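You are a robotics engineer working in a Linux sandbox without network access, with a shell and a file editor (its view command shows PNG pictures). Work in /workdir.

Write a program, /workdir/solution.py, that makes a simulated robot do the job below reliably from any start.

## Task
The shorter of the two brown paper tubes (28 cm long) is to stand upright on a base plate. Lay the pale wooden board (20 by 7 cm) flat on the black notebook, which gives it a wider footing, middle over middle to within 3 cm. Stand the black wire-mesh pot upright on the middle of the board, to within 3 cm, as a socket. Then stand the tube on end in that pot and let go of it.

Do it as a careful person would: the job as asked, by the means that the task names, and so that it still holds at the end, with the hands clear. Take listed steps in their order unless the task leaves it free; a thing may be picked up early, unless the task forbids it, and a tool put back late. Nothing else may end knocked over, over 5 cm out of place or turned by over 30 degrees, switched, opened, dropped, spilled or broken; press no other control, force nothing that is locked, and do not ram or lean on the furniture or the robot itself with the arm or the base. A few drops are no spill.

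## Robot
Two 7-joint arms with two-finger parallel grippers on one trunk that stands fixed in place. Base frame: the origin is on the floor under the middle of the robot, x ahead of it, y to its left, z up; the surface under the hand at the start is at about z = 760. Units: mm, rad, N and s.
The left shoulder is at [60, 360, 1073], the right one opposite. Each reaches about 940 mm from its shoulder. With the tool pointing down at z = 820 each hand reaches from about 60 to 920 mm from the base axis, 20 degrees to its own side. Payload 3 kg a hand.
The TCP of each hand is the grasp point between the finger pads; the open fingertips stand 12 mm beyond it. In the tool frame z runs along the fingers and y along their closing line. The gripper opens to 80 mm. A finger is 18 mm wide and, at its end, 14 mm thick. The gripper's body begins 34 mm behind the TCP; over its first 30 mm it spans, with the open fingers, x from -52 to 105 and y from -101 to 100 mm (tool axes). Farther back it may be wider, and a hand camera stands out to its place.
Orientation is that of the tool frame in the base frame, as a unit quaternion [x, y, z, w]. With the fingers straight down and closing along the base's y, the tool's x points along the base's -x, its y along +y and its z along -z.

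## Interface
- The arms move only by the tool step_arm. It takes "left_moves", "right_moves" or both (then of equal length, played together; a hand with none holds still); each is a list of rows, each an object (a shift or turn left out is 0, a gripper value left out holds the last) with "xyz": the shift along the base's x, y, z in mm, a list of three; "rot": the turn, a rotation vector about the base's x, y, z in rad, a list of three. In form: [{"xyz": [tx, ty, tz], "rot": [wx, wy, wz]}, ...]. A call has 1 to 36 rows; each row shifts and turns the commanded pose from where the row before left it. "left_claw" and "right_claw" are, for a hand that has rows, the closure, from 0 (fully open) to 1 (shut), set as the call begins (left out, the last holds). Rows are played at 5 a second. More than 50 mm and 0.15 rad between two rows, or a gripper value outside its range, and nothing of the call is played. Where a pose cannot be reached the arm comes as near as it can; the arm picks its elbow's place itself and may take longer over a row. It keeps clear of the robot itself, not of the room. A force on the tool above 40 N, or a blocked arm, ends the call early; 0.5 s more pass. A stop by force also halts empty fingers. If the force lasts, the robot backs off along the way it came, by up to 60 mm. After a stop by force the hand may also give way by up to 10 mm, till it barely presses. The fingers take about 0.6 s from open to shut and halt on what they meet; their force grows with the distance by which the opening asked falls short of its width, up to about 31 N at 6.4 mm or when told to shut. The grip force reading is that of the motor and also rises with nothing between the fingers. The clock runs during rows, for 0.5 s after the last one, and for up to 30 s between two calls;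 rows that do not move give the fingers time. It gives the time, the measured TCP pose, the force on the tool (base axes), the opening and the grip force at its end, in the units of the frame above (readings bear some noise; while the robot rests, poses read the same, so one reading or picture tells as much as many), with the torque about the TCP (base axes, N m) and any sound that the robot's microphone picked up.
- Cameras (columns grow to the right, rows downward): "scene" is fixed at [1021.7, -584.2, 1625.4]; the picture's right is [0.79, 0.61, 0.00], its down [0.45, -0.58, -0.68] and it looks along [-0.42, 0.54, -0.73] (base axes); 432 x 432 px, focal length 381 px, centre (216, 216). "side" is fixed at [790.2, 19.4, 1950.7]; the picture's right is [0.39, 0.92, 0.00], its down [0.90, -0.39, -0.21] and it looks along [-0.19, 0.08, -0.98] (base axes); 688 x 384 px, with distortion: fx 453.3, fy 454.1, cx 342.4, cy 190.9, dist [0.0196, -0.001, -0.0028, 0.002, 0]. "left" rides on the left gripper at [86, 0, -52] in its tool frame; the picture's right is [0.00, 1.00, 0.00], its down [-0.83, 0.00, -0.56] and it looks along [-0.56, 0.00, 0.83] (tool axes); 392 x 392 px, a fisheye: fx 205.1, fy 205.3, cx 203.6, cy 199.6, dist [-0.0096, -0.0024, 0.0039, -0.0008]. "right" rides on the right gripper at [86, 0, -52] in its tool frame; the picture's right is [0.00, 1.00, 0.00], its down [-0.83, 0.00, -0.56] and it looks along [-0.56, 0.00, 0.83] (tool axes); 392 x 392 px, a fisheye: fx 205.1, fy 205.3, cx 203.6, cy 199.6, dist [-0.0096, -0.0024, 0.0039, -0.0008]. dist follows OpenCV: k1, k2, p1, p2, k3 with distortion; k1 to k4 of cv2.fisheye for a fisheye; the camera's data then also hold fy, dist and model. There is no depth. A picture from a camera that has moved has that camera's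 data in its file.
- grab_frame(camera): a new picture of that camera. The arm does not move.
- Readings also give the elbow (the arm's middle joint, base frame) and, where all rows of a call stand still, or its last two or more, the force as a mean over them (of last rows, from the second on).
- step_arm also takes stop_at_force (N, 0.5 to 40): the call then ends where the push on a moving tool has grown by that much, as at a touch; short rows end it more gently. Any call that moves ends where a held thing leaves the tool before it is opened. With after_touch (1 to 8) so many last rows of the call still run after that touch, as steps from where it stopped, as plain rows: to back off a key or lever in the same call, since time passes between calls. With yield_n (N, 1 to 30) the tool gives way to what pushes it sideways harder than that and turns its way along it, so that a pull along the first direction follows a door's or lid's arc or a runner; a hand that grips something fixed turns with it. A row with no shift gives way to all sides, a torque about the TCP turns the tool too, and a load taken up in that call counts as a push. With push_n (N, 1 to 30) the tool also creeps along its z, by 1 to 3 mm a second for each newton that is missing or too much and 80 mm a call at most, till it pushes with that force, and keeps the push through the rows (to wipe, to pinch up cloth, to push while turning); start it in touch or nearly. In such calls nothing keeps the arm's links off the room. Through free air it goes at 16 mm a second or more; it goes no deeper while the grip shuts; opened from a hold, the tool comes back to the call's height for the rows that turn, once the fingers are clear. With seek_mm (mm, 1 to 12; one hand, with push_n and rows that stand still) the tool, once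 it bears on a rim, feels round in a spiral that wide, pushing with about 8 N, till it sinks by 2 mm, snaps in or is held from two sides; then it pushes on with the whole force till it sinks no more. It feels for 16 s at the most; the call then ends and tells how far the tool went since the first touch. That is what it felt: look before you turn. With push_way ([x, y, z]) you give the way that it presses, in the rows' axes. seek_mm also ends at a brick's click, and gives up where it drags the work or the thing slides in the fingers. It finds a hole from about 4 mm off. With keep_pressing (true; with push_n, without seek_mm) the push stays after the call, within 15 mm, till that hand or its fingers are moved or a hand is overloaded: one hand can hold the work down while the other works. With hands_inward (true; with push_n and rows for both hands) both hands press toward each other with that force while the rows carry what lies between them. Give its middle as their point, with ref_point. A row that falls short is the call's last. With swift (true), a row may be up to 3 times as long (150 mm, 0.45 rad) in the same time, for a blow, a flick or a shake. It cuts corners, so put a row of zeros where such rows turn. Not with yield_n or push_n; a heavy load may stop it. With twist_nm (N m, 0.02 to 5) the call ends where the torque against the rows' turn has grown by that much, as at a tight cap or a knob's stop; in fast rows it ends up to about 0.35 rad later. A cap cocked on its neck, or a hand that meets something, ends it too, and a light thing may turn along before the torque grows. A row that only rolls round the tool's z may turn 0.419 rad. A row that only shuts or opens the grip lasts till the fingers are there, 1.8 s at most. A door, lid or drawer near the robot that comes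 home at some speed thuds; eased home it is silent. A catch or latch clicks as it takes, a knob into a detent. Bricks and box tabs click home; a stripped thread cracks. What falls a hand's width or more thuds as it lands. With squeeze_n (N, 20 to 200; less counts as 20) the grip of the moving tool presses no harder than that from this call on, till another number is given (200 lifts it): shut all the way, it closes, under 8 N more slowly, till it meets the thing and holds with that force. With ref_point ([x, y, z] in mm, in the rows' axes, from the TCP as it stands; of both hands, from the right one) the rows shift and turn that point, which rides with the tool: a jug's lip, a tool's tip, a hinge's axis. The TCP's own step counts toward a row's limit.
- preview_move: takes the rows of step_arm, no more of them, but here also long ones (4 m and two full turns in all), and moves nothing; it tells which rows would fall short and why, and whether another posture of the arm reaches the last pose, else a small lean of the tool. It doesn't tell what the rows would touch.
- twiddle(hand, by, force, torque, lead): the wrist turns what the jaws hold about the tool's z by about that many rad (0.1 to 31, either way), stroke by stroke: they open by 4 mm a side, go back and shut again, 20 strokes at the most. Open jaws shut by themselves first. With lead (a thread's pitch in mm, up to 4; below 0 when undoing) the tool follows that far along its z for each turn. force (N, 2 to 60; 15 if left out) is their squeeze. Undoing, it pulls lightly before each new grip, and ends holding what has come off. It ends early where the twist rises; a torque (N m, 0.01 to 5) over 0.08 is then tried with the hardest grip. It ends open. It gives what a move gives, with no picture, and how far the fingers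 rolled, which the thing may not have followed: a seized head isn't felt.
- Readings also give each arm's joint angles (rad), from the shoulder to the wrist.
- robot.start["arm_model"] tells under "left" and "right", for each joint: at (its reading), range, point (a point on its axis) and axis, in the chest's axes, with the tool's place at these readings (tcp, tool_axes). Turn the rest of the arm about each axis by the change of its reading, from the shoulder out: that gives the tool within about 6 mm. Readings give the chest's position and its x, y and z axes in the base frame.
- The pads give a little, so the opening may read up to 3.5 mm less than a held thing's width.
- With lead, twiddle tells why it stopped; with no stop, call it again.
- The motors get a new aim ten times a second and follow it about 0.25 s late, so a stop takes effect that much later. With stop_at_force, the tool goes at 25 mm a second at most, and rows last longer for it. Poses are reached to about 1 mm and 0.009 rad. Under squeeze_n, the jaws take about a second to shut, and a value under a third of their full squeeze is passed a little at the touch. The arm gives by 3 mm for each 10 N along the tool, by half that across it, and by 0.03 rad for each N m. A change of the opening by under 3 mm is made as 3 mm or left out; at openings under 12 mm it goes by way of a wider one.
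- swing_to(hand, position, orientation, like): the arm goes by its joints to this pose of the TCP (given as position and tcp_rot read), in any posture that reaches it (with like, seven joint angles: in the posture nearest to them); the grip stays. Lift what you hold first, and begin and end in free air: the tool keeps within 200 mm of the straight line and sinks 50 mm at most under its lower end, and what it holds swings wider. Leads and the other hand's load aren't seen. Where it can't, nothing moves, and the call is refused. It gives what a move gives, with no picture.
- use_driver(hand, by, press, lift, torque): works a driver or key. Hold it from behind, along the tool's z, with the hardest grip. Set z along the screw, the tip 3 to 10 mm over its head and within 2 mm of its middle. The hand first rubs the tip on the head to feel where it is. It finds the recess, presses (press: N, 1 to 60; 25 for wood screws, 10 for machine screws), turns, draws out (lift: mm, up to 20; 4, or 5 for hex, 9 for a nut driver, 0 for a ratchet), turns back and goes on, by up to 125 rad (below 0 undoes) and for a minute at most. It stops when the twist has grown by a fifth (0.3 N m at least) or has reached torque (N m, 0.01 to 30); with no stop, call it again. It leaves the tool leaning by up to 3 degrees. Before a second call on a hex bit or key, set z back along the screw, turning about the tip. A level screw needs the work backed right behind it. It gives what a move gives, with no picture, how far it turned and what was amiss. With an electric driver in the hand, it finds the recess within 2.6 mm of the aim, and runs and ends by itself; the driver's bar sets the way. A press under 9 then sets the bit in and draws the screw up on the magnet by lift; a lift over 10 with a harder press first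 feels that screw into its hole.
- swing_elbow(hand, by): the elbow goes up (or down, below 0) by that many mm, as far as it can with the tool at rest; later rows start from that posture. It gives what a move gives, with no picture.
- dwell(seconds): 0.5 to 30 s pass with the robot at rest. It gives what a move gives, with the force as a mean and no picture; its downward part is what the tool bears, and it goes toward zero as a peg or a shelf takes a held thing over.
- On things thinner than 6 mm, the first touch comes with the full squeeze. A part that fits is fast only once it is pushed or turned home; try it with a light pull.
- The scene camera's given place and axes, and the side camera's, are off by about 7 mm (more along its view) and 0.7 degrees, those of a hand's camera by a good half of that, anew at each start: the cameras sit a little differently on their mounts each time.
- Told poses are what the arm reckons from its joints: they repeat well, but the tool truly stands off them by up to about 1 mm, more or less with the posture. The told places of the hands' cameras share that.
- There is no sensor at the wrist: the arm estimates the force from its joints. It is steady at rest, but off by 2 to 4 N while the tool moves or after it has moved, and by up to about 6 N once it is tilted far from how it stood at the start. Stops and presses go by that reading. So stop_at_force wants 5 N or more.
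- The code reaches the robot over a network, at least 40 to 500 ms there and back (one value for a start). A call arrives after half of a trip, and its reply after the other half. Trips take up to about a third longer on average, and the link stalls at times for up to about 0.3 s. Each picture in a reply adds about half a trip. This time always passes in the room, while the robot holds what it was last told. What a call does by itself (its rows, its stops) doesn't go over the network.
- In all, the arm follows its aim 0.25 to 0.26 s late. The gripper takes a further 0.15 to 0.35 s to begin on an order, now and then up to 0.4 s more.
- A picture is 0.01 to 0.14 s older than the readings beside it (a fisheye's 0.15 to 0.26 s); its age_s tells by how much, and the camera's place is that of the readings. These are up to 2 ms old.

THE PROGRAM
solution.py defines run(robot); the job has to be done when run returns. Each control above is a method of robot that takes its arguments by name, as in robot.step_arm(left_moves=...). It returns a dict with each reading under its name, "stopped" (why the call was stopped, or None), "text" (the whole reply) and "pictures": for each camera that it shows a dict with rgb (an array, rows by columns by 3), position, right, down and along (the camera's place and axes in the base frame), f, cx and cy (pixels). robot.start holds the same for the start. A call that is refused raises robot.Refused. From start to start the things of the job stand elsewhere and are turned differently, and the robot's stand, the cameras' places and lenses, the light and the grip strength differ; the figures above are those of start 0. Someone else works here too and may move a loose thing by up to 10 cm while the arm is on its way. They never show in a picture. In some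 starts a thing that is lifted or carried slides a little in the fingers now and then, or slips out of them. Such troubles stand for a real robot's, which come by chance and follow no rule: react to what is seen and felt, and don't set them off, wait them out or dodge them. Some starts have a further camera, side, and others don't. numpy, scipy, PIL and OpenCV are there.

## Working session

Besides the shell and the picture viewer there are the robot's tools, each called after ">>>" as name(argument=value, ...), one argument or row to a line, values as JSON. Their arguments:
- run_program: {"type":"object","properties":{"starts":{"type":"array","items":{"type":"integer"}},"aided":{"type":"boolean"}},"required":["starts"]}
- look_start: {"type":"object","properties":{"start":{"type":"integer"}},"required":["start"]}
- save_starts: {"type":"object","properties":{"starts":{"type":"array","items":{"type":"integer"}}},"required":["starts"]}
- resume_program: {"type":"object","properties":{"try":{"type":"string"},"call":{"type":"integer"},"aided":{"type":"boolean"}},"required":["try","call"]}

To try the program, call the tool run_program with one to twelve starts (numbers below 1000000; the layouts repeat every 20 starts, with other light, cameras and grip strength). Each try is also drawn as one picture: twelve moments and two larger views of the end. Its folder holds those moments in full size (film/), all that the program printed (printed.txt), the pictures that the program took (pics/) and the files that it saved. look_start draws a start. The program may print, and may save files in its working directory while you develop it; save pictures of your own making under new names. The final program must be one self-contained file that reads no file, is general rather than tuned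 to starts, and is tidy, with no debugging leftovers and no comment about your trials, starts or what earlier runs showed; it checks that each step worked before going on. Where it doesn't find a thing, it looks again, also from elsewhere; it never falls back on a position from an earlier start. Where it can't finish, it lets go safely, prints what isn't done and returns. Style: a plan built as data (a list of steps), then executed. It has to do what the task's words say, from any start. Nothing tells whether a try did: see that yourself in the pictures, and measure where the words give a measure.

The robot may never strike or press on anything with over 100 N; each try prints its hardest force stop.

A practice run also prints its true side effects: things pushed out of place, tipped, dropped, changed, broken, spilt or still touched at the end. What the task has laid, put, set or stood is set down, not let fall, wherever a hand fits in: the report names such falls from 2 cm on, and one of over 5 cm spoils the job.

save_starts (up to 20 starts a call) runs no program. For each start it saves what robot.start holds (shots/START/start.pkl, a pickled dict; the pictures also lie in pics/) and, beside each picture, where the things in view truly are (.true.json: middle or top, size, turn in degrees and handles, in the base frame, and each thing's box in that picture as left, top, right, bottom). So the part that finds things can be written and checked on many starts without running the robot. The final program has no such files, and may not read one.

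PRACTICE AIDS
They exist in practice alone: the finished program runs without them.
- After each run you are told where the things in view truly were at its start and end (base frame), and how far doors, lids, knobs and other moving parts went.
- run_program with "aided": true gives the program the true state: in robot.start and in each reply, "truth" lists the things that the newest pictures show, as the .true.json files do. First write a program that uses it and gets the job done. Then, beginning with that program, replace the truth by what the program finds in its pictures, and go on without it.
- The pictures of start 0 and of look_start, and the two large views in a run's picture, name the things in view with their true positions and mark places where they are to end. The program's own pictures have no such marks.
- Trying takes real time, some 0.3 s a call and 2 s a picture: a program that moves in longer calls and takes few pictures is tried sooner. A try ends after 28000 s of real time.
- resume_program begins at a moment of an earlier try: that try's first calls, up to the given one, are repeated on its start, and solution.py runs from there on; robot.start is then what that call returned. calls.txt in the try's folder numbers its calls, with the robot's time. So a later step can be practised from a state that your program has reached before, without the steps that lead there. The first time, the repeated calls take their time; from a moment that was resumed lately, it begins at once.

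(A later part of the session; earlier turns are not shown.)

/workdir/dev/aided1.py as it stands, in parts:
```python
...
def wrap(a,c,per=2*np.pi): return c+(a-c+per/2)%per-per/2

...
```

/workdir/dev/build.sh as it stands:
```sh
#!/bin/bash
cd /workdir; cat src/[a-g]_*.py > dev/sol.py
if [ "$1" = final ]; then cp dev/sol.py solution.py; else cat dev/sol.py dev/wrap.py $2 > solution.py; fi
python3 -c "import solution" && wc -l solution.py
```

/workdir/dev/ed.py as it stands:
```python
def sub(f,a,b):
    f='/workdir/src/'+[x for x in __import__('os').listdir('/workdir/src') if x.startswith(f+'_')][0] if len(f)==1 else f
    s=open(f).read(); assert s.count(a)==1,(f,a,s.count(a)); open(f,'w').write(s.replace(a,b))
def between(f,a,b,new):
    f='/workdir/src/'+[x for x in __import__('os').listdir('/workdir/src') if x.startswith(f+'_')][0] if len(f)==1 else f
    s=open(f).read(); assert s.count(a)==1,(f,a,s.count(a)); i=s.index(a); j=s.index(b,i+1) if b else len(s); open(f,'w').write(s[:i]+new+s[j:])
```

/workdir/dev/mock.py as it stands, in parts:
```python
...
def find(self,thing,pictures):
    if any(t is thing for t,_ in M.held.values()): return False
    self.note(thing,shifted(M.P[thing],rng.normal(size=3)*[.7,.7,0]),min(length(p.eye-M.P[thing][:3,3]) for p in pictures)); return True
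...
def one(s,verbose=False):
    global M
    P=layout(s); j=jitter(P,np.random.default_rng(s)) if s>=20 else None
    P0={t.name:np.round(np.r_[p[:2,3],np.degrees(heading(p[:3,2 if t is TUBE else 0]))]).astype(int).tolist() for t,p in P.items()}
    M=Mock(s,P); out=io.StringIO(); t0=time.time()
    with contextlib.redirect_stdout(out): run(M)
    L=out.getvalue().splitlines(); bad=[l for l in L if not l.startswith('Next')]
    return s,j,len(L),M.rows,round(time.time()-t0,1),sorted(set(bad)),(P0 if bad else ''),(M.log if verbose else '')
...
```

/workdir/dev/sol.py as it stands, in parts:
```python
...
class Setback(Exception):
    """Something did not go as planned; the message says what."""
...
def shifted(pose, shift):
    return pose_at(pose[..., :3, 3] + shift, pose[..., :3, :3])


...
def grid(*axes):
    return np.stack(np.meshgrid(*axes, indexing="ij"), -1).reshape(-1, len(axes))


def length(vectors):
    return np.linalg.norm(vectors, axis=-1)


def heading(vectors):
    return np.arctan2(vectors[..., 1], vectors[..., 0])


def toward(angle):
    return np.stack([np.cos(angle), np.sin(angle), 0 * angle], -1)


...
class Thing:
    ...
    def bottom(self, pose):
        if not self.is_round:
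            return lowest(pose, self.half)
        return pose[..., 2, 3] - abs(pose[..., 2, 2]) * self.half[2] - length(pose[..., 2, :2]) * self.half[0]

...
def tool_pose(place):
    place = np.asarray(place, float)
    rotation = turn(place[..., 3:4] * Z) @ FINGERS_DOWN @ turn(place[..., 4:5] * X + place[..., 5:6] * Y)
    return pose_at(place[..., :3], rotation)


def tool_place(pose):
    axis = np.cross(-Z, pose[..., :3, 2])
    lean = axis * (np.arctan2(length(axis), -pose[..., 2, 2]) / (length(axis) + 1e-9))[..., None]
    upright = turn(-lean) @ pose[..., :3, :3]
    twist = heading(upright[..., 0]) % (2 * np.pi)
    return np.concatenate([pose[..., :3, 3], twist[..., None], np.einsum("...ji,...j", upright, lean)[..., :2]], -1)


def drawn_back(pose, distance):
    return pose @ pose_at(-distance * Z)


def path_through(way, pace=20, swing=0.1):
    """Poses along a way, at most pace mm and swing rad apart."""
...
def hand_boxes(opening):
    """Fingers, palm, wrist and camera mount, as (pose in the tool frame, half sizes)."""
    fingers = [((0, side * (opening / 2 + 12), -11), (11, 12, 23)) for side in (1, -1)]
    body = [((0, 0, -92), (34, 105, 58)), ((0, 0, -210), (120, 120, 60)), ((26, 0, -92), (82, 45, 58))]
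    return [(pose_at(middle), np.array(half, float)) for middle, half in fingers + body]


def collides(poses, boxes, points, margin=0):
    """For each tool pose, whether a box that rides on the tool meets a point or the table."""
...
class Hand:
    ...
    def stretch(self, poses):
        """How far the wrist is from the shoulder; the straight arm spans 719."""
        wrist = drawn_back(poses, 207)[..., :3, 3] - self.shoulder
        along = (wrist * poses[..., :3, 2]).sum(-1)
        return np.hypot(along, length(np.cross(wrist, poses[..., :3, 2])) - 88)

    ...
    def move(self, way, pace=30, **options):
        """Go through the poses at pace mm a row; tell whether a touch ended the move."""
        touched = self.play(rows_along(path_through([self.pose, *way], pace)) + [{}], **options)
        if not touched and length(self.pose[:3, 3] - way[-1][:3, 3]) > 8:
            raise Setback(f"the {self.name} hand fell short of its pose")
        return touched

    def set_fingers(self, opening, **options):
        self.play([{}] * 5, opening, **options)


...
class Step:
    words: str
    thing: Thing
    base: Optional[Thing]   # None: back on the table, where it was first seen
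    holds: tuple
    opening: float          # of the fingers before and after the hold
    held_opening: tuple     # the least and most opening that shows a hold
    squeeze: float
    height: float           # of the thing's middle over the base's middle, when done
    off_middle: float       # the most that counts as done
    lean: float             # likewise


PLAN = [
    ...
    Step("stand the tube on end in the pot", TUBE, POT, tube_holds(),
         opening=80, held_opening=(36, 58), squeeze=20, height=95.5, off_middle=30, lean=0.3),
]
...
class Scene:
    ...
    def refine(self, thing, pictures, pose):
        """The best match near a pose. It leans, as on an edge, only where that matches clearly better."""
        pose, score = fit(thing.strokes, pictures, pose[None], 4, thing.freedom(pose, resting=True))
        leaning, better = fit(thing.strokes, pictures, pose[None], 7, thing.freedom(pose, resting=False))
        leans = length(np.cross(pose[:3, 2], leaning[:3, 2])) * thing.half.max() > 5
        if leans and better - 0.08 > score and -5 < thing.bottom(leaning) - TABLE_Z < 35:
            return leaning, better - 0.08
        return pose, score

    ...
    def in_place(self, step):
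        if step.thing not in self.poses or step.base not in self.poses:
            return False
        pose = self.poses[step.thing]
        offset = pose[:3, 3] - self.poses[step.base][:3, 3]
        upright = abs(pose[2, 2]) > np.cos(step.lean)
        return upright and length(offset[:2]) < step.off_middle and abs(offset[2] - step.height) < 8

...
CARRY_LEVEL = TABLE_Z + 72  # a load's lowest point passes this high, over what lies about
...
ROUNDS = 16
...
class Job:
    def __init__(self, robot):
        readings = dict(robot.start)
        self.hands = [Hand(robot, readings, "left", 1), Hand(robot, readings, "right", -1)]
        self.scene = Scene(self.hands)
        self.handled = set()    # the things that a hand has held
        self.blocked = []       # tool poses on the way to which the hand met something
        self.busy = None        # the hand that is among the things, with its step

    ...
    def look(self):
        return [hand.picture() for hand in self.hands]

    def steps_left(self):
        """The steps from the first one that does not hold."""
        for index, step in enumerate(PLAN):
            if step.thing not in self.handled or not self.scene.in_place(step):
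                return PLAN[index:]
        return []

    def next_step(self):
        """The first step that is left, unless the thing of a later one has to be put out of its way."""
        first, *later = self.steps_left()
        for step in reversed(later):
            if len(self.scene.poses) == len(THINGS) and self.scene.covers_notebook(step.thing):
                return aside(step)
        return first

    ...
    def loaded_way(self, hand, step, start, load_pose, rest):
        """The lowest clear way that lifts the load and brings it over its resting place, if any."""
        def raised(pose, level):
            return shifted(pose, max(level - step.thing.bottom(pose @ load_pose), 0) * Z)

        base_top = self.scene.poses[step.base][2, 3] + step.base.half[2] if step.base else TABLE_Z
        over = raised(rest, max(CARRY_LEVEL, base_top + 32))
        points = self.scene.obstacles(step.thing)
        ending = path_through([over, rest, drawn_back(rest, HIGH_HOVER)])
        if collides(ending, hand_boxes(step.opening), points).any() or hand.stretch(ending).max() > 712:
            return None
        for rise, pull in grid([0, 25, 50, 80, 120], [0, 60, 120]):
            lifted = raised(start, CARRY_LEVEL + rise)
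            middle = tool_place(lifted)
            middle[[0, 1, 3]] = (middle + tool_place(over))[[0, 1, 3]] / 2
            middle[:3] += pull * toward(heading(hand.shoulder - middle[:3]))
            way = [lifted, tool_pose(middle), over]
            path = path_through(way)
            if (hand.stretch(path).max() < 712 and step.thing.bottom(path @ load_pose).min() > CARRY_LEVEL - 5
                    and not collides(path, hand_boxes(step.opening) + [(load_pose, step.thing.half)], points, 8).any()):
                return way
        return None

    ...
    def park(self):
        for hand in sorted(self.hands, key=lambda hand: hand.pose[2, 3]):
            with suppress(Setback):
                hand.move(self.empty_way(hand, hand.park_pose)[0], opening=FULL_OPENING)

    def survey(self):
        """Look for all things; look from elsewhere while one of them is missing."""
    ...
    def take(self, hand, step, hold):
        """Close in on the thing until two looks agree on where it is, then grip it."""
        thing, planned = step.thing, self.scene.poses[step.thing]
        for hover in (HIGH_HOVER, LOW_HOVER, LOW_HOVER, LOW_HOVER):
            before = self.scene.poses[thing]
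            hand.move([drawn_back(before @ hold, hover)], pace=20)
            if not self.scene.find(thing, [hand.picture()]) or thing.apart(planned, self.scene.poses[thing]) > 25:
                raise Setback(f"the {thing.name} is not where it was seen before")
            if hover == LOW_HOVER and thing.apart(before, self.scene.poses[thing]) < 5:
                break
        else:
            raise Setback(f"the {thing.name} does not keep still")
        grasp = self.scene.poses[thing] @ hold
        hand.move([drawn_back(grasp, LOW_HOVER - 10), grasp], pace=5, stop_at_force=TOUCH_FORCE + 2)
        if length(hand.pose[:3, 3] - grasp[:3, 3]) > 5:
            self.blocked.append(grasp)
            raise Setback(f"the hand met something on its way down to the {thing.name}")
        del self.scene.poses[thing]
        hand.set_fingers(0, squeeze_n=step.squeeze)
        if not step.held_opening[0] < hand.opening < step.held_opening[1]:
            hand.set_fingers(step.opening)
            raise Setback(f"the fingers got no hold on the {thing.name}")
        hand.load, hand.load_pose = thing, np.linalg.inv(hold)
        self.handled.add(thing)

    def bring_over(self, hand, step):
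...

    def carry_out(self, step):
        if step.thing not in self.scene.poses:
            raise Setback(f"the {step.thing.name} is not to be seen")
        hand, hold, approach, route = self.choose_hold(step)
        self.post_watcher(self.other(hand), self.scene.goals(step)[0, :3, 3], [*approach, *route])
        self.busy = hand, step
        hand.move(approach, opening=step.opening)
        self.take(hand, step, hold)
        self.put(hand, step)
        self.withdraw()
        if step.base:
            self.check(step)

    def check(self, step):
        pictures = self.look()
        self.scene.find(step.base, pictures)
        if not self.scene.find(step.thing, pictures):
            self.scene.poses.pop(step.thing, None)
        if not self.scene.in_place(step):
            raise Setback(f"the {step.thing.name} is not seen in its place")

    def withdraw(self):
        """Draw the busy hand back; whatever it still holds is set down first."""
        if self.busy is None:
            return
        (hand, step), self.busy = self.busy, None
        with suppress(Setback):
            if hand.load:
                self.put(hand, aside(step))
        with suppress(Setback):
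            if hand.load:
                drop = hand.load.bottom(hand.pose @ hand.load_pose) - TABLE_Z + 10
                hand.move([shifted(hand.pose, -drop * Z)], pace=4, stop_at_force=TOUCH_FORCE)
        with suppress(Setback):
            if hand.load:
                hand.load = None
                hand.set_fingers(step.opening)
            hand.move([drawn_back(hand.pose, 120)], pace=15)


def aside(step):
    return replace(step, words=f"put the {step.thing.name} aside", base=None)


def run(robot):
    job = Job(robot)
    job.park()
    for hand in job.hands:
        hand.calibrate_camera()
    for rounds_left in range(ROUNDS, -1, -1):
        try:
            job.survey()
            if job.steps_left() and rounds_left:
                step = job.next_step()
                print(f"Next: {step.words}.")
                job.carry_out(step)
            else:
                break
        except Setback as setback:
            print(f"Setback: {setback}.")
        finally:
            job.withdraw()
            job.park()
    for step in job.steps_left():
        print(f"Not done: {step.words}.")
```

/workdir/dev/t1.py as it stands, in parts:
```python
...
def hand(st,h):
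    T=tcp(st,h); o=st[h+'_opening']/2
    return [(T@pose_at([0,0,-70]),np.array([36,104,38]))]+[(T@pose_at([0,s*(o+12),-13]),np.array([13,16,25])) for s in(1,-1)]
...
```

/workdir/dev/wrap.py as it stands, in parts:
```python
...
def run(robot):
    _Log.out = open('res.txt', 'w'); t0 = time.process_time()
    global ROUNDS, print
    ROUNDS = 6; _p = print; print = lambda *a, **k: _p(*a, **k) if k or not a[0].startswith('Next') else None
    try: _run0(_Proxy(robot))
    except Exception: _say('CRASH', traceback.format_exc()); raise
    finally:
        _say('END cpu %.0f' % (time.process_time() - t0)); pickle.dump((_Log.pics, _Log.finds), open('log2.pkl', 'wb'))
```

>>> resume_program(
  try="runs/003_start1",
  call=68,
  aided=true,
)

```text
start 1: the program ran to its end; ended at 95 s after 7 calls; force stops 0; side effects: none; picture: runs/017_start1/film.png
truly, at the start (base frame, mm): scrap board middle [763.0, -301.0, 766.0], turned 90.0 degrees; notebook middle [705.0, 12.0, 766.0], turned -41.0 degrees; pen pot middle [780.0, 360.0, 809.0], turned 25.0 degrees; short kraft paper roll middle [790.0, 190.0, 788.0], turned -180.0 degrees
truly, at the end (base frame, mm): scrap board middle [705.0, 12.0, 779.0], turned 49.0 degrees; notebook middle [705.0, 12.0, 766.0], turned -41.0 degrees; pen pot middle [698.0, 15.0, 834.0], turned -3.0 degrees; short kraft paper roll middle [692.0, 17.0, 930.0], turned -137.0 degrees; stapler arm middle [885.0, -78.0, 801.0], turned to -0.0 degrees (shut 0.0, open 9.0); stapler middle [885.0, -80.0, 776.0], turned 98.0 degrees; binder clip handle middle [962.0, 11.0, 779.0], turned to -0.0 degrees (shut 0.0, open 42.0); binder clip middle [964.0, 12.0, 767.0], turned 110.0 degrees; binder clip handle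 middle [1005.0, -18.0, 779.0], turned to -0.0 degrees (shut 0.0, open 42.0); binder clip middle [1004.0, -16.0, 767.0], turned -170.0 degrees; eraser middle [990.0, -130.0, 766.0], turned 120.0 degrees; glue nozzle cap middle [975.0, -230.0, 896.0], turned -110.0 degrees; white glue bottle middle [975.0, -230.0, 823.0], turned -110.0 degrees; black tumbler middle [1082.0, -38.0, 823.0], turned 90.0 degrees; bone folder middle [855.0, -315.0, 763.0], turned 96.0 degrees
truly, parts that move: spring clamp arm turns from 0 (shut) to 36 (open) degrees: -0 at the start, -0 to -0 on the way, -0 at the end; stapler arm turns from 0 (shut) to 9 (open) degrees: -0 at the start, -0 to -0 on the way, -0 at the end; spring clamp arm turns from 0 (shut) to 36 (open) degrees: -0 at the start, -0 to -0 on the way, -0 at the end; binder clip handle turns from 0 (shut) to 42 (open) degrees: -0 at the start, -0 to -0 on the way, -0 at the end; binder clip handle turns from 0 (shut) to 42 (open) degrees: -0 at the start, -0 to -0 on the way, -0 at the end; left glasses arm turns from 0 (shut) to 72 (open) degrees: 0 at the start, 0 to 0 on the way, 0 at the end; binder clip handle turns from 0 (shut) to 42 (open) degrees: -0 at the start, -0 to -0 on the way, -0 at the end
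```

```bash
cd /workdir; cat runs/017_start1/res.txt | cut -c1-170
```

```text
  90.0 #3   mv l 8 [703, 16, 940] [270, 0, 90] op79.8/0 F [0, 2, 1] 
  91.3 #4   mv l 3 [703, 22, 940] [270, 0, 90] op79.8/0 F [0, 2, 2] 
  92.5 #5   mv l 3 [703, 26, 939] [270, 0, 90] op79.8/0 F [-1, 3, -1] 
  93.8 #6   mv l 3 [703, 32, 940] [270, 0, 90] op79.8/0 F [0, 4, 0] 
  95.0 #7   mv l 3 [703, 37, 939] [270, 0, 90] op79.8/0 F [-1, 3, 0] 
```

```bash
cd /workdir; python3 - <<'EOF'
import sys; sys.path.insert(0,'dev')
from ed import *
sub('g','''        self.handled = set()    # the things that a hand has held
''','''        self.set_down = set()   # the things that a hand has set down on their bases
''')
sub('g','not in self.handled or','not in self.set_down or')
sub('g','''        self.handled.add(thing)
''','')
sub('g','''        del self.scene.poses[thing]
''','''        self.set_down.discard(thing)
        del self.scene.poses[thing]
''')
sub('g','''            self.check(step)
''','''            self.set_down.add(step.thing)
            self.check(step)
''')
between('g','    def check(','    def withdraw','''    def check(self, step):
        if not self.scene.find(step.thing, self.look()):
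            self.scene.poses.pop(step.thing, None)
        if not self.scene.in_place(step):
            raise Setback(f"the {step.thing.name} is not seen in its place")

''')
sub('g','''                hand.set_fingers(step.opening)
                return
''','''                hand.set_fingers(step.opening)
                if step.wipe:
                    hand.move([shifted(drawn_back(hand.pose, step.wipe / 5), -step.wipe * Z)], pace=4)
                return
''')
sub('g','aside", base=None)','aside", base=None, wipe=step.wipe / 5)')
sub('e','''    lean: float             # likewise
''','''    lean: float             # likewise
    wipe: float = 0         # how far the opened hand slides down, to free a pad that has caught in a thin wall
''')
sub('e','lean=0.3)','lean=0.3, wipe=24)')
sub('g','''            if (hand.stretch(path).max() < 712 and step.thing.bottom(path @ load_pose).min() > CARRY_LEVEL - 5
                    and not collides(path, hand_boxes(step.opening) + [(load_pose, step.thing.half)], points, 8).any()):
''','''            if (hand.stretch(path).max() < 712 and step.thing.bottom(path @ load_pose).min() > CARRY_LEVEL - 5
                    and not collides(path, hand_boxes(step.opening), points, 8).any()
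                    and not collides(path, [(load_pose, step.thing.half)], points, step.thing.half.max() / 6).any()):
''')
sub('g','base_top + 32','base_top + 36')
between('g','    for rounds_left in range','    for step in job.steps_left():\n        print(f"Not','''    for _ in range(ROUNDS):
        try:
            job.survey()
            if job.steps_left():
                job.carry_out(job.next_step())
        except Setback as setback:
            print(f"Setback: {setback}.")
        finally:
            job.withdraw()
            job.park()
        if not job.steps_left():
            print("Done.")
            return
''')
sub('g','''    def carry_out(self, step):
''','''    def carry_out(self, step):
        print(f"Next: {step.words}.")
''')
sub('f','''if leans and better - 0.08 > score and''','''if leans and better - 0.08 > max(score, 0.58) and''')
sub('dev/wrap.py',"ROUNDS = 6;","ROUNDS = 9;")
sub('dev/mock.py',"if not l.startswith('Next')","if not l.startswith(('Next','Done'))")
EOF
dev/build.sh; export OMP_NUM_THREADS=1 OPENBLAS_NUM_THREADS=1; python3 dev/mock.py 0 200
```

```text
1028 solution.py
Still running in the background as job /tmp/bash_jobs.1000/00fccf823753 (pid 3532).
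```

```bash
cd /workdir; kill -- -$(cat /tmp/bash_jobs.1000/00fccf823753/pid); export OMP_NUM_THREADS=1 OPENBLAS_NUM_THREADS=1; timeout 100 python3 dev/mock.py 0 | head -30
```

```text
(0, None, 11, 356, 9.0, ['Not done: stand the tube on end in the pot.', 'Setback: neither hand has a free way to take and place the tube.'], {'notebook': [678, -135, 0], 'board': [705, -344, 90], 'pot': [728, 498, 172], 'tube': [693, 234, 172]})
('right', [650, -340, 1080, 180, 0, 0])
('left', [650, 340, 1080, 180, 0, 0])
('left', [623, 70, 1045, 105, 0, -46])
('right', [705, -344, 914, 270, 0, 0])
('right', [705, -344, 914, 270, 0, 0])
('right', [703, -344, 830, 270, 0, 0])
('right', [704, -344, 774, 270, 0, 0])
('right', [704, -344, 774, 270, 0, 0])
('right', [678, -135, 846, 180, 0, 0])
('right', [678, -134, 799, 180, 0, 0])
('right', [678, -134, 787, 180, 0, 0])
('right', [678, -134, 787, 180, 0, 0])
('right', [678, -134, 907, 180, 0, 0])
('right', [650, -340, 1080, 180, 0, 0])
('left', [650, 340, 1080, 180, 0, 0])
('right', [505, -257, 1045, 215, 0, -46])
('left', [713, 533, 984, 202, 0, 0])
('left', [713, 533, 984, 202, 0, 0])
('left', [713, 534, 899, 202, 0, 0])
('left', [715, 533, 844, 202, 0, 0])
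('left', [715, 533, 844, 202, 0, 0])
('left', [670, -98, 916, 195, 0, 0])
('left', [670, -98, 916, 195, 0, 0])
('left', [670, -98, 880, 195, 0, 0])
('left', [670, -98, 869, 195, 0, 0])
('left', [670, -98, 869, 195, 0, 0])
('left', [670, -98, 989, 195, 0, 0])
('left', [650, 340, 1080, 180, 0, 0])
('right', [650, -340, 1080, 180, 0, 0])
```

```bash
cd /workdir; python3 - <<'EOF'
import sys; sys.path.insert(0,'dev')
from ed import *
between('g','        for rise, pull in grid(','            path = path_through(way)','''        back = (start - over)[:3, 3] * [1, 1, 0]
        for rise, pull in grid([0, 25, 50, 80, 120, 160], [0, 60, 120]):
            lifted = raised(start, CARRY_LEVEL + rise)
            inward = pull * toward(heading(hand.shoulder - over[:3, 3]))
            turned = raised(shifted(over, back * 110 / max(length(back), 110) + inward), CARRY_LEVEL + rise)
            middle = tool_place(lifted)
            middle[[0, 1, 3]] = (middle + tool_place(turned))[[0, 1, 3]] / 2
            way = [lifted, shifted(tool_pose(middle), inward / 2), turned, over]
''')
EOF
dev/build.sh; export OMP_NUM_THREADS=1 OPENBLAS_NUM_THREADS=1; timeout 100 python3 dev/mock.py 0 20
```

```text
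1030 solution.py
0 None 4 518 0.5 []  
1 None 4 488 0.4 []  
2 None 4 491 0.5 []  
3 None 4 513 0.5 []  
4 None 4 495 0.4 []  
5 None 4 498 0.5 []  
6 None 4 494 0.5 []  
7 None 4 513 0.7 []  
8 None 4 490 0.5 []  
9 None 4 496 0.5 []  
10 None 4 505 0.6 []  
11 None 4 522 0.6 []  
12 None 4 496 0.6 []  
13 None 4 489 0.5 []  
14 None 4 508 0.5 []  
15 None 4 508 0.6 []  
16 None 4 489 0.5 []  
17 None 4 485 0.4 []  
18 None 4 517 0.6 []  
19 None 4 493 0.5 []  
0 of 20 with setbacks; mean rows 500.4 cpu 0.5199999999999999
```

```bash
cd /workdir && ls && cat dev/build.sh && cat dev/wrap.py && wc -l src/*.py
```

```text
dev
old
pics
runs
shots
solution.py
src
start0
view
#!/bin/bash
cd /workdir; cat src/[a-g]_*.py > dev/sol.py
if [ "$1" = final ]; then cp dev/sol.py solution.py; else cat dev/sol.py dev/wrap.py $2 > solution.py; fi
python3 -c "import solution" && wc -l solution.py


# ================================================================ DEV WRAPPER
import pickle, time, traceback
_NM = {NOTEBOOK: 'notebook', BOARD: 'scrap board', POT: 'pen pot', TUBE: 'short kraft paper roll'}
class _Log:
    out = None; truth = {}; t = 0; calls = 0; pics = []; finds = []; rd = {}
def _say(*a): print('%6.1f #%d' % (_Log.t, _Log.calls), *a, file=_Log.out, flush=True)
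def _r(v, n=0): return np.round(np.asarray(v, float), n).tolist() if n else np.rint(v).astype(int).tolist()
class _Proxy:
    def __init__(s, robot):
        s.r = robot; s.start = robot.start; s.Refused = robot.Refused; s.note(robot.start)
    def note(s, r):
        for t in r.get('truth', []):
            if t['name'] in _NM.values():
                o = _Log.truth.get(t['name']); _Log.truth[t['name']] = t
        if 'left_position' in r: _Log.t = r['time']; _Log.rd = {k: v for k, v in r.items() if k not in ('pictures', 'text', 'truth', 'arm_model')}
        return r
    def step_arm(s, **kw):
        old = dict(_Log.truth); r = s.note(s.r.step_arm(**kw)); _Log.calls += 1; h = 'left' if 'left_moves' in kw else 'right'
        T = pose_at(r[h + '_position'], Rotation.from_quat(r[h + '_tcp_rot']).as_matrix()); pl = tool_place(T)
        ch = [f"{n.split()[-1]}{_r(t['centre'])}y{t['yaw']:.0f}t{t['tilt']}" for n, t in _Log.truth.items() if n in old and (length(np.subtract(t['centre'], old[n]['centre'])) > 1.5 or abs(t['tilt'] - old[n]['tilt']) > 1)]
        _say('  mv', h[0], len(kw[h + '_moves']), _r(pl[:3]), _r(np.degrees(pl[3:])), 'op%.1f/%.0f' % (r[h + '_opening'], r[h + '_finger_force']), 'F', _r(r[h + '_contact_force']), (r['stopped'] or '').replace('the force on the tool changed by as much as was asked', 'TOUCH').split('; the commanded')[0][-70:], *ch)
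        return r
    def preview_move(s, **kw):
        r = s.r.preview_move(**kw); _Log.calls += 1
        if 'fall short' in r['text']: _say('  preview:', r['text'][:200].replace('\n', ' '))
        return r
    def grab_frame(s, camera):
        r = s.note(s.r.grab_frame(camera=camera)); _Log.calls += 1
        r['pictures'][camera]['id'] = len(_Log.pics); _Log.pics.append((camera, r['pictures'][camera], dict(_Log.truth), _Log.rd)); return r
def _err(thing, pose):
    t = _Log.truth.get(_NM[thing])
    if t is None or pose is None: return ''
    return 'err %s' % _r(pose[:3, 3] - t['centre'], 1)
def _desc(thing, pose):
    if pose is None: return 'None'
    ax = pose[:3, 2] if thing.is_round else pose[:3, 0]
    return '%s yaw %.0f lean %.1f' % (_r(pose[:3, 3]), np.degrees(heading(ax)), np.degrees(np.arccos(min(1, abs(pose[2, 2])))))
def _state(scene): return dict(poses={t.name: p for t, p in scene.poses.items()}, seen={t.name: v for t, v in scene.seen_from.items()}, hands=[(h.camera_shift.copy(), h.load and h.load.name, h.load_pose) for h in scene.hands])
_fits = []
_fit0 = fit
def fit(*a):
    r = _fit0(*a); _fits.append(r[1]); return r
_find0, _load0, _cal0, _carry0, _run0 = Scene.find, Scene.find_load, Hand.calibrate_camera, Job.carry_out, run
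def _find(self, thing, pictures):
    _fits.clear(); st = _state(self); r = _find0(self, thing, pictures); ids = [p.data['id'] for p in pictures]
    _Log.finds.append(('find', thing.name, ids, st, self.poses.get(thing)))
    _say('find', thing.name, ids, r, _r(_fits, 2), _desc(thing, self.poses.get(thing)), _err(thing, self.poses.get(thing))); return r
def _load(self, hand, pictures):
    _fits.clear(); st = _state(self); old = hand.load_pose; _load0(self, hand, pictures); ids = [p.data['id'] for p in pictures]
    _Log.finds.append(('load', hand.load.name, ids, st, hand.pose @ hand.load_pose))
    _say('load', hand.load.name, ids, _r(_fits, 2), 'prior %.2f' % match(hand.load.strokes, pictures, (hand.pose @ old)[None])[0], 'kept' if old is hand.load_pose else 'NEW %.1f' % hand.load.apart(old, hand.load_pose), _desc(hand.load, hand.pose @ hand.load_pose), _err(hand.load, hand.pose @ hand.load_pose))
def _cal(self):
    _fits.clear(); _cal0(self); _say('calib', self.name, _r(self.camera_shift, 1), _r(_fits, 2))
def _carry(self, step):
    _say('STEP', step.words)
    try: _carry0(self, step)
    except Setback as e: _say('SETBACK', e); raise
Scene.find, Scene.find_load, Hand.calibrate_camera, Job.carry_out = _find, _load, _cal, _carry
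def run(robot):
    _Log.out = open('res.txt', 'w'); t0 = time.process_time()
    global ROUNDS, print
    ROUNDS = 9; _p = print; print = lambda *a, **k: _p(*a, **k) if k or not a[0].startswith('Next') else None
    try: _run0(_Proxy(robot))
    except Exception: _say('CRASH', traceback.format_exc()); raise
    finally:
        _say('END cpu %.0f' % (time.process_time() - t0)); pickle.dump((_Log.pics, _Log.finds), open('log2.pkl', 'wb'))
   82 src/a_geometry.py
  121 src/b_things.py
  143 src/c_pictures.py
  146 src/d_hands.py
   51 src/e_plan.py
  132 src/f_scene.py
  287 src/g_job.py
  962 total
```

```bash
cd /workdir && cat src/a_geometry.py src/b_things.py src/c_pictures.py
```

```text
"""Lay the board on the notebook, stand the pot on the board, and stand the short tube in the pot.

Things are found by matching their outlines in the pictures of the hand cameras. In each step of
PLAN one hand carries while the other one watches. Units: mm, rad, N; poses are 4x4 matrices.
"""
from contextlib import suppress
from dataclasses import dataclass, replace
from typing import Callable, Optional

import cv2
import numpy as np
from scipy.spatial.transform import Rotation

TABLE_Z = 760.0
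X, Y, Z = np.eye(3)
RANDOM = np.random.default_rng(0)


class Setback(Exception):
    """Something did not go as planned; the message says what."""


# ---------------------------------------------------------------- geometry

def pose_at(position=(0, 0, 0), rotation=np.eye(3)):
    """A pose, or a stack of poses."""
    position = np.asarray(position, float)
    pose = np.zeros(np.broadcast_shapes(position.shape[:-1], rotation.shape[:-2]) + (4, 4))
    pose[..., :3, :3], pose[..., :3, 3], pose[..., 3, 3] = rotation, position, 1
    return pose


def turn(vectors):
    return Rotation.from_rotvec(vectors.reshape(-1, 3)).as_matrix().reshape(vectors.shape[:-1] + (3, 3))


def shifted(pose, shift):
    return pose_at(pose[..., :3, 3] + shift, pose[..., :3, :3])


def moved(poses, moves):
    """The poses after shifts and turns about their own middles, both in base axes."""
    return pose_at(poses[..., :3, 3] + moves[..., :3], turn(moves[..., 3:]) @ poses[..., :3, :3])


def to_world(pose, points):
    return points @ np.swapaxes(pose[..., :3, :3], -1, -2) + pose[..., None, :3, 3]


def to_local(pose, points):
    return (points - pose[:3, 3]) @ pose[:3, :3]


def lowest(pose, half):
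    """The height of the lowest corner of a box."""
    return pose[..., 2, 3] - abs(pose[..., 2, :3]) @ half


def box_points(half, spacing):
    return grid(*(np.linspace(-h, h, int(np.ceil(2 * h / spacing)) + 1) for h in half))


def grid(*axes):
    return np.stack(np.meshgrid(*axes, indexing="ij"), -1).reshape(-1, len(axes))


def length(vectors):
    return np.linalg.norm(vectors, axis=-1)


def heading(vectors):
    return np.arctan2(vectors[..., 1], vectors[..., 0])


def toward(angle):
    return np.stack([np.cos(angle), np.sin(angle), 0 * angle], -1)


def angles(count):
    return np.arange(count) * 2 * np.pi / count


# ---------------------------------------------------------------- things
# For eyes placed in its own frame, a thing gives the strokes that a picture should show:
# (cue, points, tangents). Tangents run anticlockwise round the outline as the eye sees it.

SPAN = np.linspace(-0.9, 0.9, 12)


def box_strokes(half, eyes, cue, top_edges=False):
    strokes = []
    for out in (X, Y, -X, -Y):
        along = np.cross(Z, out)
        edge = (out + SPAN[:, None] * along) * half
        side_seen = (eyes @ out > abs(out @ half))[:, None]
        low = side_seen & ~(top_edges & (np.arange(len(SPAN)) % 2 == 0))
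        strokes.append((cue, edge + np.where(low, -half[2], half[2])[..., None] * Z, along))
    return strokes


def notebook_strokes(eyes):
    cover = grid([-85, 85], [-60, -45, 45, 60], [NOTEBOOK.half[2]])
    return box_strokes(NOTEBOOK.half, eyes, "dark edge") + [("black", cover, None)]


def board_strokes(eyes):
    face = grid([-80, -40, 0, 40, 80], [-15, 15], [BOARD.half[2]])
    return box_strokes(BOARD.half, eyes, "edge", top_edges=True) + [("brown", face, None)]


def band_strokes(radius, level, eyes, outside):
    """The near and far halves of the outer (1) or inner (-1) outline of a solid band of the pot."""
    sense = outside * np.sign(eyes[:, 2] - level)[:, None, None]
    strokes = []
    for side in (0, np.pi):
        around = heading(eyes)[:, None] + side + SPAN * np.pi / 2
        far = np.sign(radius - (toward(around) * eyes[:, None]).sum(-1, keepdims=True))
        points = radius * toward(around) + (level + 3 * sense * far) * Z
        strokes.append(("dark edge", points, sense * toward(around + np.pi / 2)))
    return strokes


def pot_strokes(eyes):
    rim = band_strokes(40.3, 44, eyes, 1) + band_strokes(38.5, 44, eyes, -1)
    floor = [("black", 22 * toward(angles(12)) - 47 * Z, None)]
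    return rim + band_strokes(40.3, -46, eyes, 1) + floor


def tube_strokes(eyes):
    radius, end = 26, TUBE.half[2]
    facing = heading(eyes)[:, None]
    seen = np.arccos(np.minimum(radius / length(eyes[:, :2]), 0.6))[:, None]
    strokes = [("brown", radius * toward(facing) + 0.8 * end * SPAN[:, None] * Z, None)]
    for sign in (1, -1):
        strokes.append(("edge", radius * toward(facing + sign * seen) + end * SPAN[:, None] * Z, sign * Z))
        from_beyond = sign * eyes[:, 2:] > end
        around = facing + SPAN * np.where(from_beyond, np.pi, seen)
        sense = sign * np.where(from_beyond, 1, -1)[..., None]
        strokes.append(("edge", radius * toward(around) + sign * end * Z, sense * toward(around + np.pi / 2)))
    return strokes


def pad_strokes(opening):
    """The outlines of a hand's two black finger pads, in the tool frame."""
    pad = np.array([[8.7, 2, 9.3], [8.7, 9.4, 9.3], [8.7, 9.4, -4.8], [-8.7, 9.4, -4.8], [-8.7, 2, -4.8]])
    strokes = []
    for side in (1, -1):
        corners = (pad + opening / 2 * Y) * [1, side, 1]
        for a, b in zip(corners, corners[1:]):
            strokes.append(("dark edge", (a + b) / 2 + 0.45 * SPAN[:, None] * (b - a), side * (a - b) / length(a - b)))
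    return strokes


@dataclass(frozen=True, eq=False)
class Thing:
    name: str
    half: np.ndarray        # half sizes; a flat thing's length is along x, a round thing's axis along z
    strokes: Callable
    is_round: bool
    alike: np.ndarray       # the turns that leave it looking the same
    stances: np.ndarray     # the orientations in which it can rest

    def points(self):
        if not self.is_round:
            return box_points(self.half, 18)
        rings = grid(angles(14), np.linspace(-1, 1, int(self.half[2] / 8)))
        return (toward(rings[:, 0]) + rings[:, 1:] * Z) * self.half

    def bottom(self, pose):
        if not self.is_round:
            return lowest(pose, self.half)
        return pose[..., 2, 3] - abs(pose[..., 2, 2]) * self.half[2] - length(pose[..., 2, :2]) * self.half[0]

    def apart(self, a, b):
        """By about how much its farthest end differs between two poses."""
        axes = [2] if self.is_round else [0, 2]
        sine = max(length(np.cross(a[:3, axis], b[:3, axis])) for axis in axes)
        return length(a[:3, 3] - b[:3, 3]) + sine * self.half.max()

    def freedom(self, pose, resting):
        """The moves by which a pose is fitted, each worth about a millimetre at the outline."""
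        if resting:
            spins = self.is_round and abs(pose[2, 2]) > 0.99
            shifts, turns = np.array([X, Y]), np.array([Z * (not spins) / self.half.max()])
        else:
            levers = [self.half[2], self.half[2], np.inf] if self.is_round else self.half[[1, 0, 0]]
            shifts, turns = np.eye(3), (pose[:3, :3] / levers).T
        return np.vstack([np.c_[shifts, 0 * shifts], np.c_[0 * turns, turns]])


def spins(count, share=1.0):
    return turn(share * angles(count)[:, None] * Z)


ON_SIDE = turn(np.pi / 2 * Y)
NOTEBOOK = Thing("notebook", np.array([105, 76, 6.5]), notebook_strokes, False, spins(2), spins(24, 0.5))
BOARD = Thing("board", np.array([100, 30, 6.0]), board_strokes, False, spins(2), spins(24, 0.5))
POT = Thing("pot", np.array([40, 40, 49.0]), pot_strokes, True, spins(24), np.vstack([spins(1), spins(24) @ ON_SIDE]))
TUBE = Thing("tube", np.array([28, 28, 141.5]), tube_strokes, True,
             np.vstack([spins(24), spins(24) @ turn(np.pi * X)]), np.vstack([spins(1), spins(30, 0.5) @ ON_SIDE]))
THINGS = (NOTEBOOK, BOARD, POT, TUBE)


# ---------------------------------------------------------------- pictures

DIRECTIONS = 24
SPREADS = np.array([0, 1, 2, 3, 5, 8])
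CUES = {"dark edge": 0, "edge": DIRECTIONS, "black": 2 * DIRECTIONS, "brown": 2 * DIRECTIONS + 1}
UNSEEN = 0.3    # the match that is credited to what is out of view


def ramp(value, low, high):
    return np.clip((value - low) / (high - low), 0, 1)


def edge_maps(channels, faint, signed):
    """For each direction of the outward normal, how much each pixel looks like a sharp edge."""
    dx, dy = (np.array([cv2.Sobel(c, -1, *order, scale=1 / 8) for c in channels]) for order in ((1, 0), (0, 1)))
    size = np.sqrt((dx ** 2 + dy ** 2).sum(0)) + 1e-6
    sharp = cv2.morphologyEx(size, cv2.MORPH_TOPHAT, np.ones((11, 11)))
    strength = sharp ** 2 / (sharp ** 2 + faint ** 2) * (size / cv2.dilate(size, np.ones((3, 3)))) ** 3
    maps = []
    for cosine, sine, _ in toward(angles(DIRECTIONS)).tolist():
        slope = dx * cosine + dy * sine
        share = ((np.maximum(slope, 0) if signed else slope) ** 2).sum(0) / size ** 2
        maps.append(strength * np.square(np.square(share)))
    return maps


def cue_maps(rgb):
    """All cues at each width of tolerance, as [spread, cue, row, column] from 0 to 255."""
    red, green, blue = np.log(cv2.GaussianBlur(rgb.astype(np.float32), (0, 0), 0.8) + 15).transpose(2, 0, 1)
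    light, pale, warm = (red + green) / 2, blue - green, red - green
    edges = edge_maps([light], 0.03, True) + edge_maps([1.5 * light, pale], 0.018, False)
    black = ramp(pale, -0.35, -0.2) * ramp(light, 5.3, 5.0)
    brown = ramp(pale, -0.9, -0.7) * ramp(pale, -0.12, -0.22) * ramp(warm, 0.4, 0.28) * ramp(warm, -0.12, -0.05)
    maps = (255 * np.array(edges + [black, brown])).astype(np.uint8)
    discs = [cv2.getStructuringElement(cv2.MORPH_ELLIPSE, (2 * s + 1, 2 * s + 1)) for s in SPREADS]
    return np.array([[cv2.dilate(m, disc) for m in maps[:-2]] + list(maps[-2:]) for disc in discs])


class Picture:
    """A picture of a fisheye camera, which tells how well strokes at some pose match it."""

    def __init__(self, data, shift):
        self.data = data
        self.eye = data["position"] + shift
        self.axes = np.array([data["right"], data["down"], data["along"]])
        self.maps = cue_maps(data["rgb"])
        self.rays = self.pixel_rays()
        self.hide_behind([])

    def lens(self, angle):
        return angle * np.polyval(np.r_[self.data["dist"][::-1], 1].astype(np.float32), angle ** 2)

    def pixel_rays(self):
        """The directions of every other pixel, in base axes."""
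        rows, columns = np.indices(self.maps.shape[2:])[:, ::2, ::2]
        u, v = (columns - self.data["cx"]) / self.data["f"], (rows - self.data["cy"]) / self.data["fy"]
        radius, table = np.hypot(u, v) + 1e-9, np.linspace(0, 1.5, 100)
        angle = np.interp(radius, self.lens(table), table)
        return np.stack([u / radius * np.sin(angle), v / radius * np.sin(angle), np.cos(angle)], -1) @ self.axes

    def pixels(self, seen):
        """Column and row of points given in the camera's frame."""
        radius = np.hypot(seen[..., 0], seen[..., 1]) + 1e-6
        scale = self.lens(np.arctan2(radius, seen[..., 2])) / radius
        return (seen[..., 0] * scale * float(self.data["f"]) + float(self.data["cx"]),
                seen[..., 1] * scale * float(self.data["fy"]) + float(self.data["cy"]))

    def hide_behind(self, boxes):
        """Note how far each pixel sees before it meets one of these (pose, half sizes)."""
        depth = np.where(self.rays @ self.axes[2] > np.cos(1.0), np.inf, 0)
        for pose, half in boxes:
            inverse = 1 / (np.tensordot(pose[:3, :3], self.rays, (0, 2)) + 1e-9)
            middle, span = -to_local(pose, self.eye)[:, None, None] * inverse, half[:, None, None] * abs(inverse)
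            enter, leave = (middle - span).max(0), (middle + span).min(0)
            depth = np.where((enter < leave) & (leave > 0), np.minimum(depth, enter), depth)
        self.depth = cv2.resize(depth, self.maps.shape[:1:-1], interpolation=cv2.INTER_NEAREST)
        self.depth[:3] = self.depth[-3:] = self.depth[:, :3] = self.depth[:, -3:] = 0

    def stroke_matches(self, strokes_of, poses, tolerance):
        """For each stroke and pose: the summed match of the points in view, and their share."""
        eyes = np.einsum("nji,nj->ni", poses[:, :3, :3], self.eye - poses[:, :3, 3])
        in_camera = (pose_at(-self.axes @ self.eye, self.axes) @ poses).astype(np.float32)
        matches, shares = [], []
        for cue, points, tangents in strokes_of(eyes):
            seen = to_world(in_camera, points.astype(np.float32))
            u, v = self.pixels(seen)
            distance = np.sqrt(np.einsum("...i,...i", seen, seen))
            channel, scale = CUES[cue], self.data["f"] / distance
            spread = np.searchsorted((SPREADS[1:] + SPREADS[:-1]) / 2, tolerance * scale)
            if tangents is not None:
                u2, v2 = self.pixels(to_world(in_camera, (points + tangents).astype(np.float32)))
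                normal, scale = np.arctan2(u2 - u, v - v2), np.hypot(u2 - u, v - v2)
                channel = channel + np.rint(normal * DIRECTIONS / (2 * np.pi)).astype(int) % DIRECTIONS
            row = np.clip(np.rint(v), 0, self.depth.shape[0] - 1).astype(int)
            column = np.clip(np.rint(u), 0, self.depth.shape[1] - 1).astype(int)
            weight = (distance < self.depth[row, column]) * np.minimum(2.3 * scale, 1.5) ** 2
            matches.append((self.maps[spread, channel, row, column] * weight).mean(-1) / 255)
            shares.append(weight.mean(-1))
        return np.array(matches), np.array(shares)


def share_in_view(strokes_of, pictures, pose):
    shares = sum(picture.stroke_matches(strokes_of, pose[None], 0)[1] for picture in pictures)
    return np.minimum(shares, 1).mean()


def match(strokes_of, pictures, poses, tolerance=1.5):
    """How well each pose matches the pictures, from 0 to 1. It takes every stroke to match well."""
    scores = []
    for chunk in np.array_split(poses, len(poses) // 3000 + 1):
        matches, shares = np.sum([picture.stroke_matches(strokes_of, chunk, tolerance) for picture in pictures], 0)
        missing = np.maximum(0.7 - shares, 0)
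        strokes = (matches + UNSEEN * missing) / (shares + missing)
        scores.append(np.sqrt(strokes + 0.02).mean(0) ** 2 - 0.02)
    return np.concatenate(scores)


def distinct(poses, scores, count, apart):
    """The best poses, no two of them alike."""
    order, kept = np.argsort(-scores)[:1500], []
    while len(order) and len(kept) < count:
        kept.append(order[0])
        gap = poses[order] - poses[order[0]]
        order = order[np.linalg.norm(gap * [60, 60, 60, 1], axis=(1, 2)) > apart]
    return poses[kept]


def fit(strokes_of, pictures, seeds, tolerance, freedom):
    """Climb from the best seeds to the best matching pose, with ever less tolerance."""
    poses = distinct(seeds, match(strokes_of, pictures, seeds, tolerance), 24, 2.5 * tolerance)
    while tolerance > 0.35:
        moves = RANDOM.normal(size=(len(poses), max(60, 600 // len(poses)), len(freedom))) @ freedom * tolerance * 0.8
        moves[:, 0] = 0
        tried = moved(poses[:, None], moves).reshape(-1, 4, 4)
        scores = match(strokes_of, pictures, tried, 0.6 * tolerance).reshape(len(poses), -1)
        weights = np.exp((scores - scores.max(1, keepdims=True)) / 0.01)
        poses = moved(poses, (moves * weights[..., None]).sum(1) / weights.sum(1, keepdims=True))
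        poses = poses[np.argsort(-scores.max(1))[:max(3, int(0.7 * len(poses)))]]
        tolerance *= 0.78
    scores = match(strokes_of, pictures, poses)
    return poses[scores.argmax()], scores.max()
```

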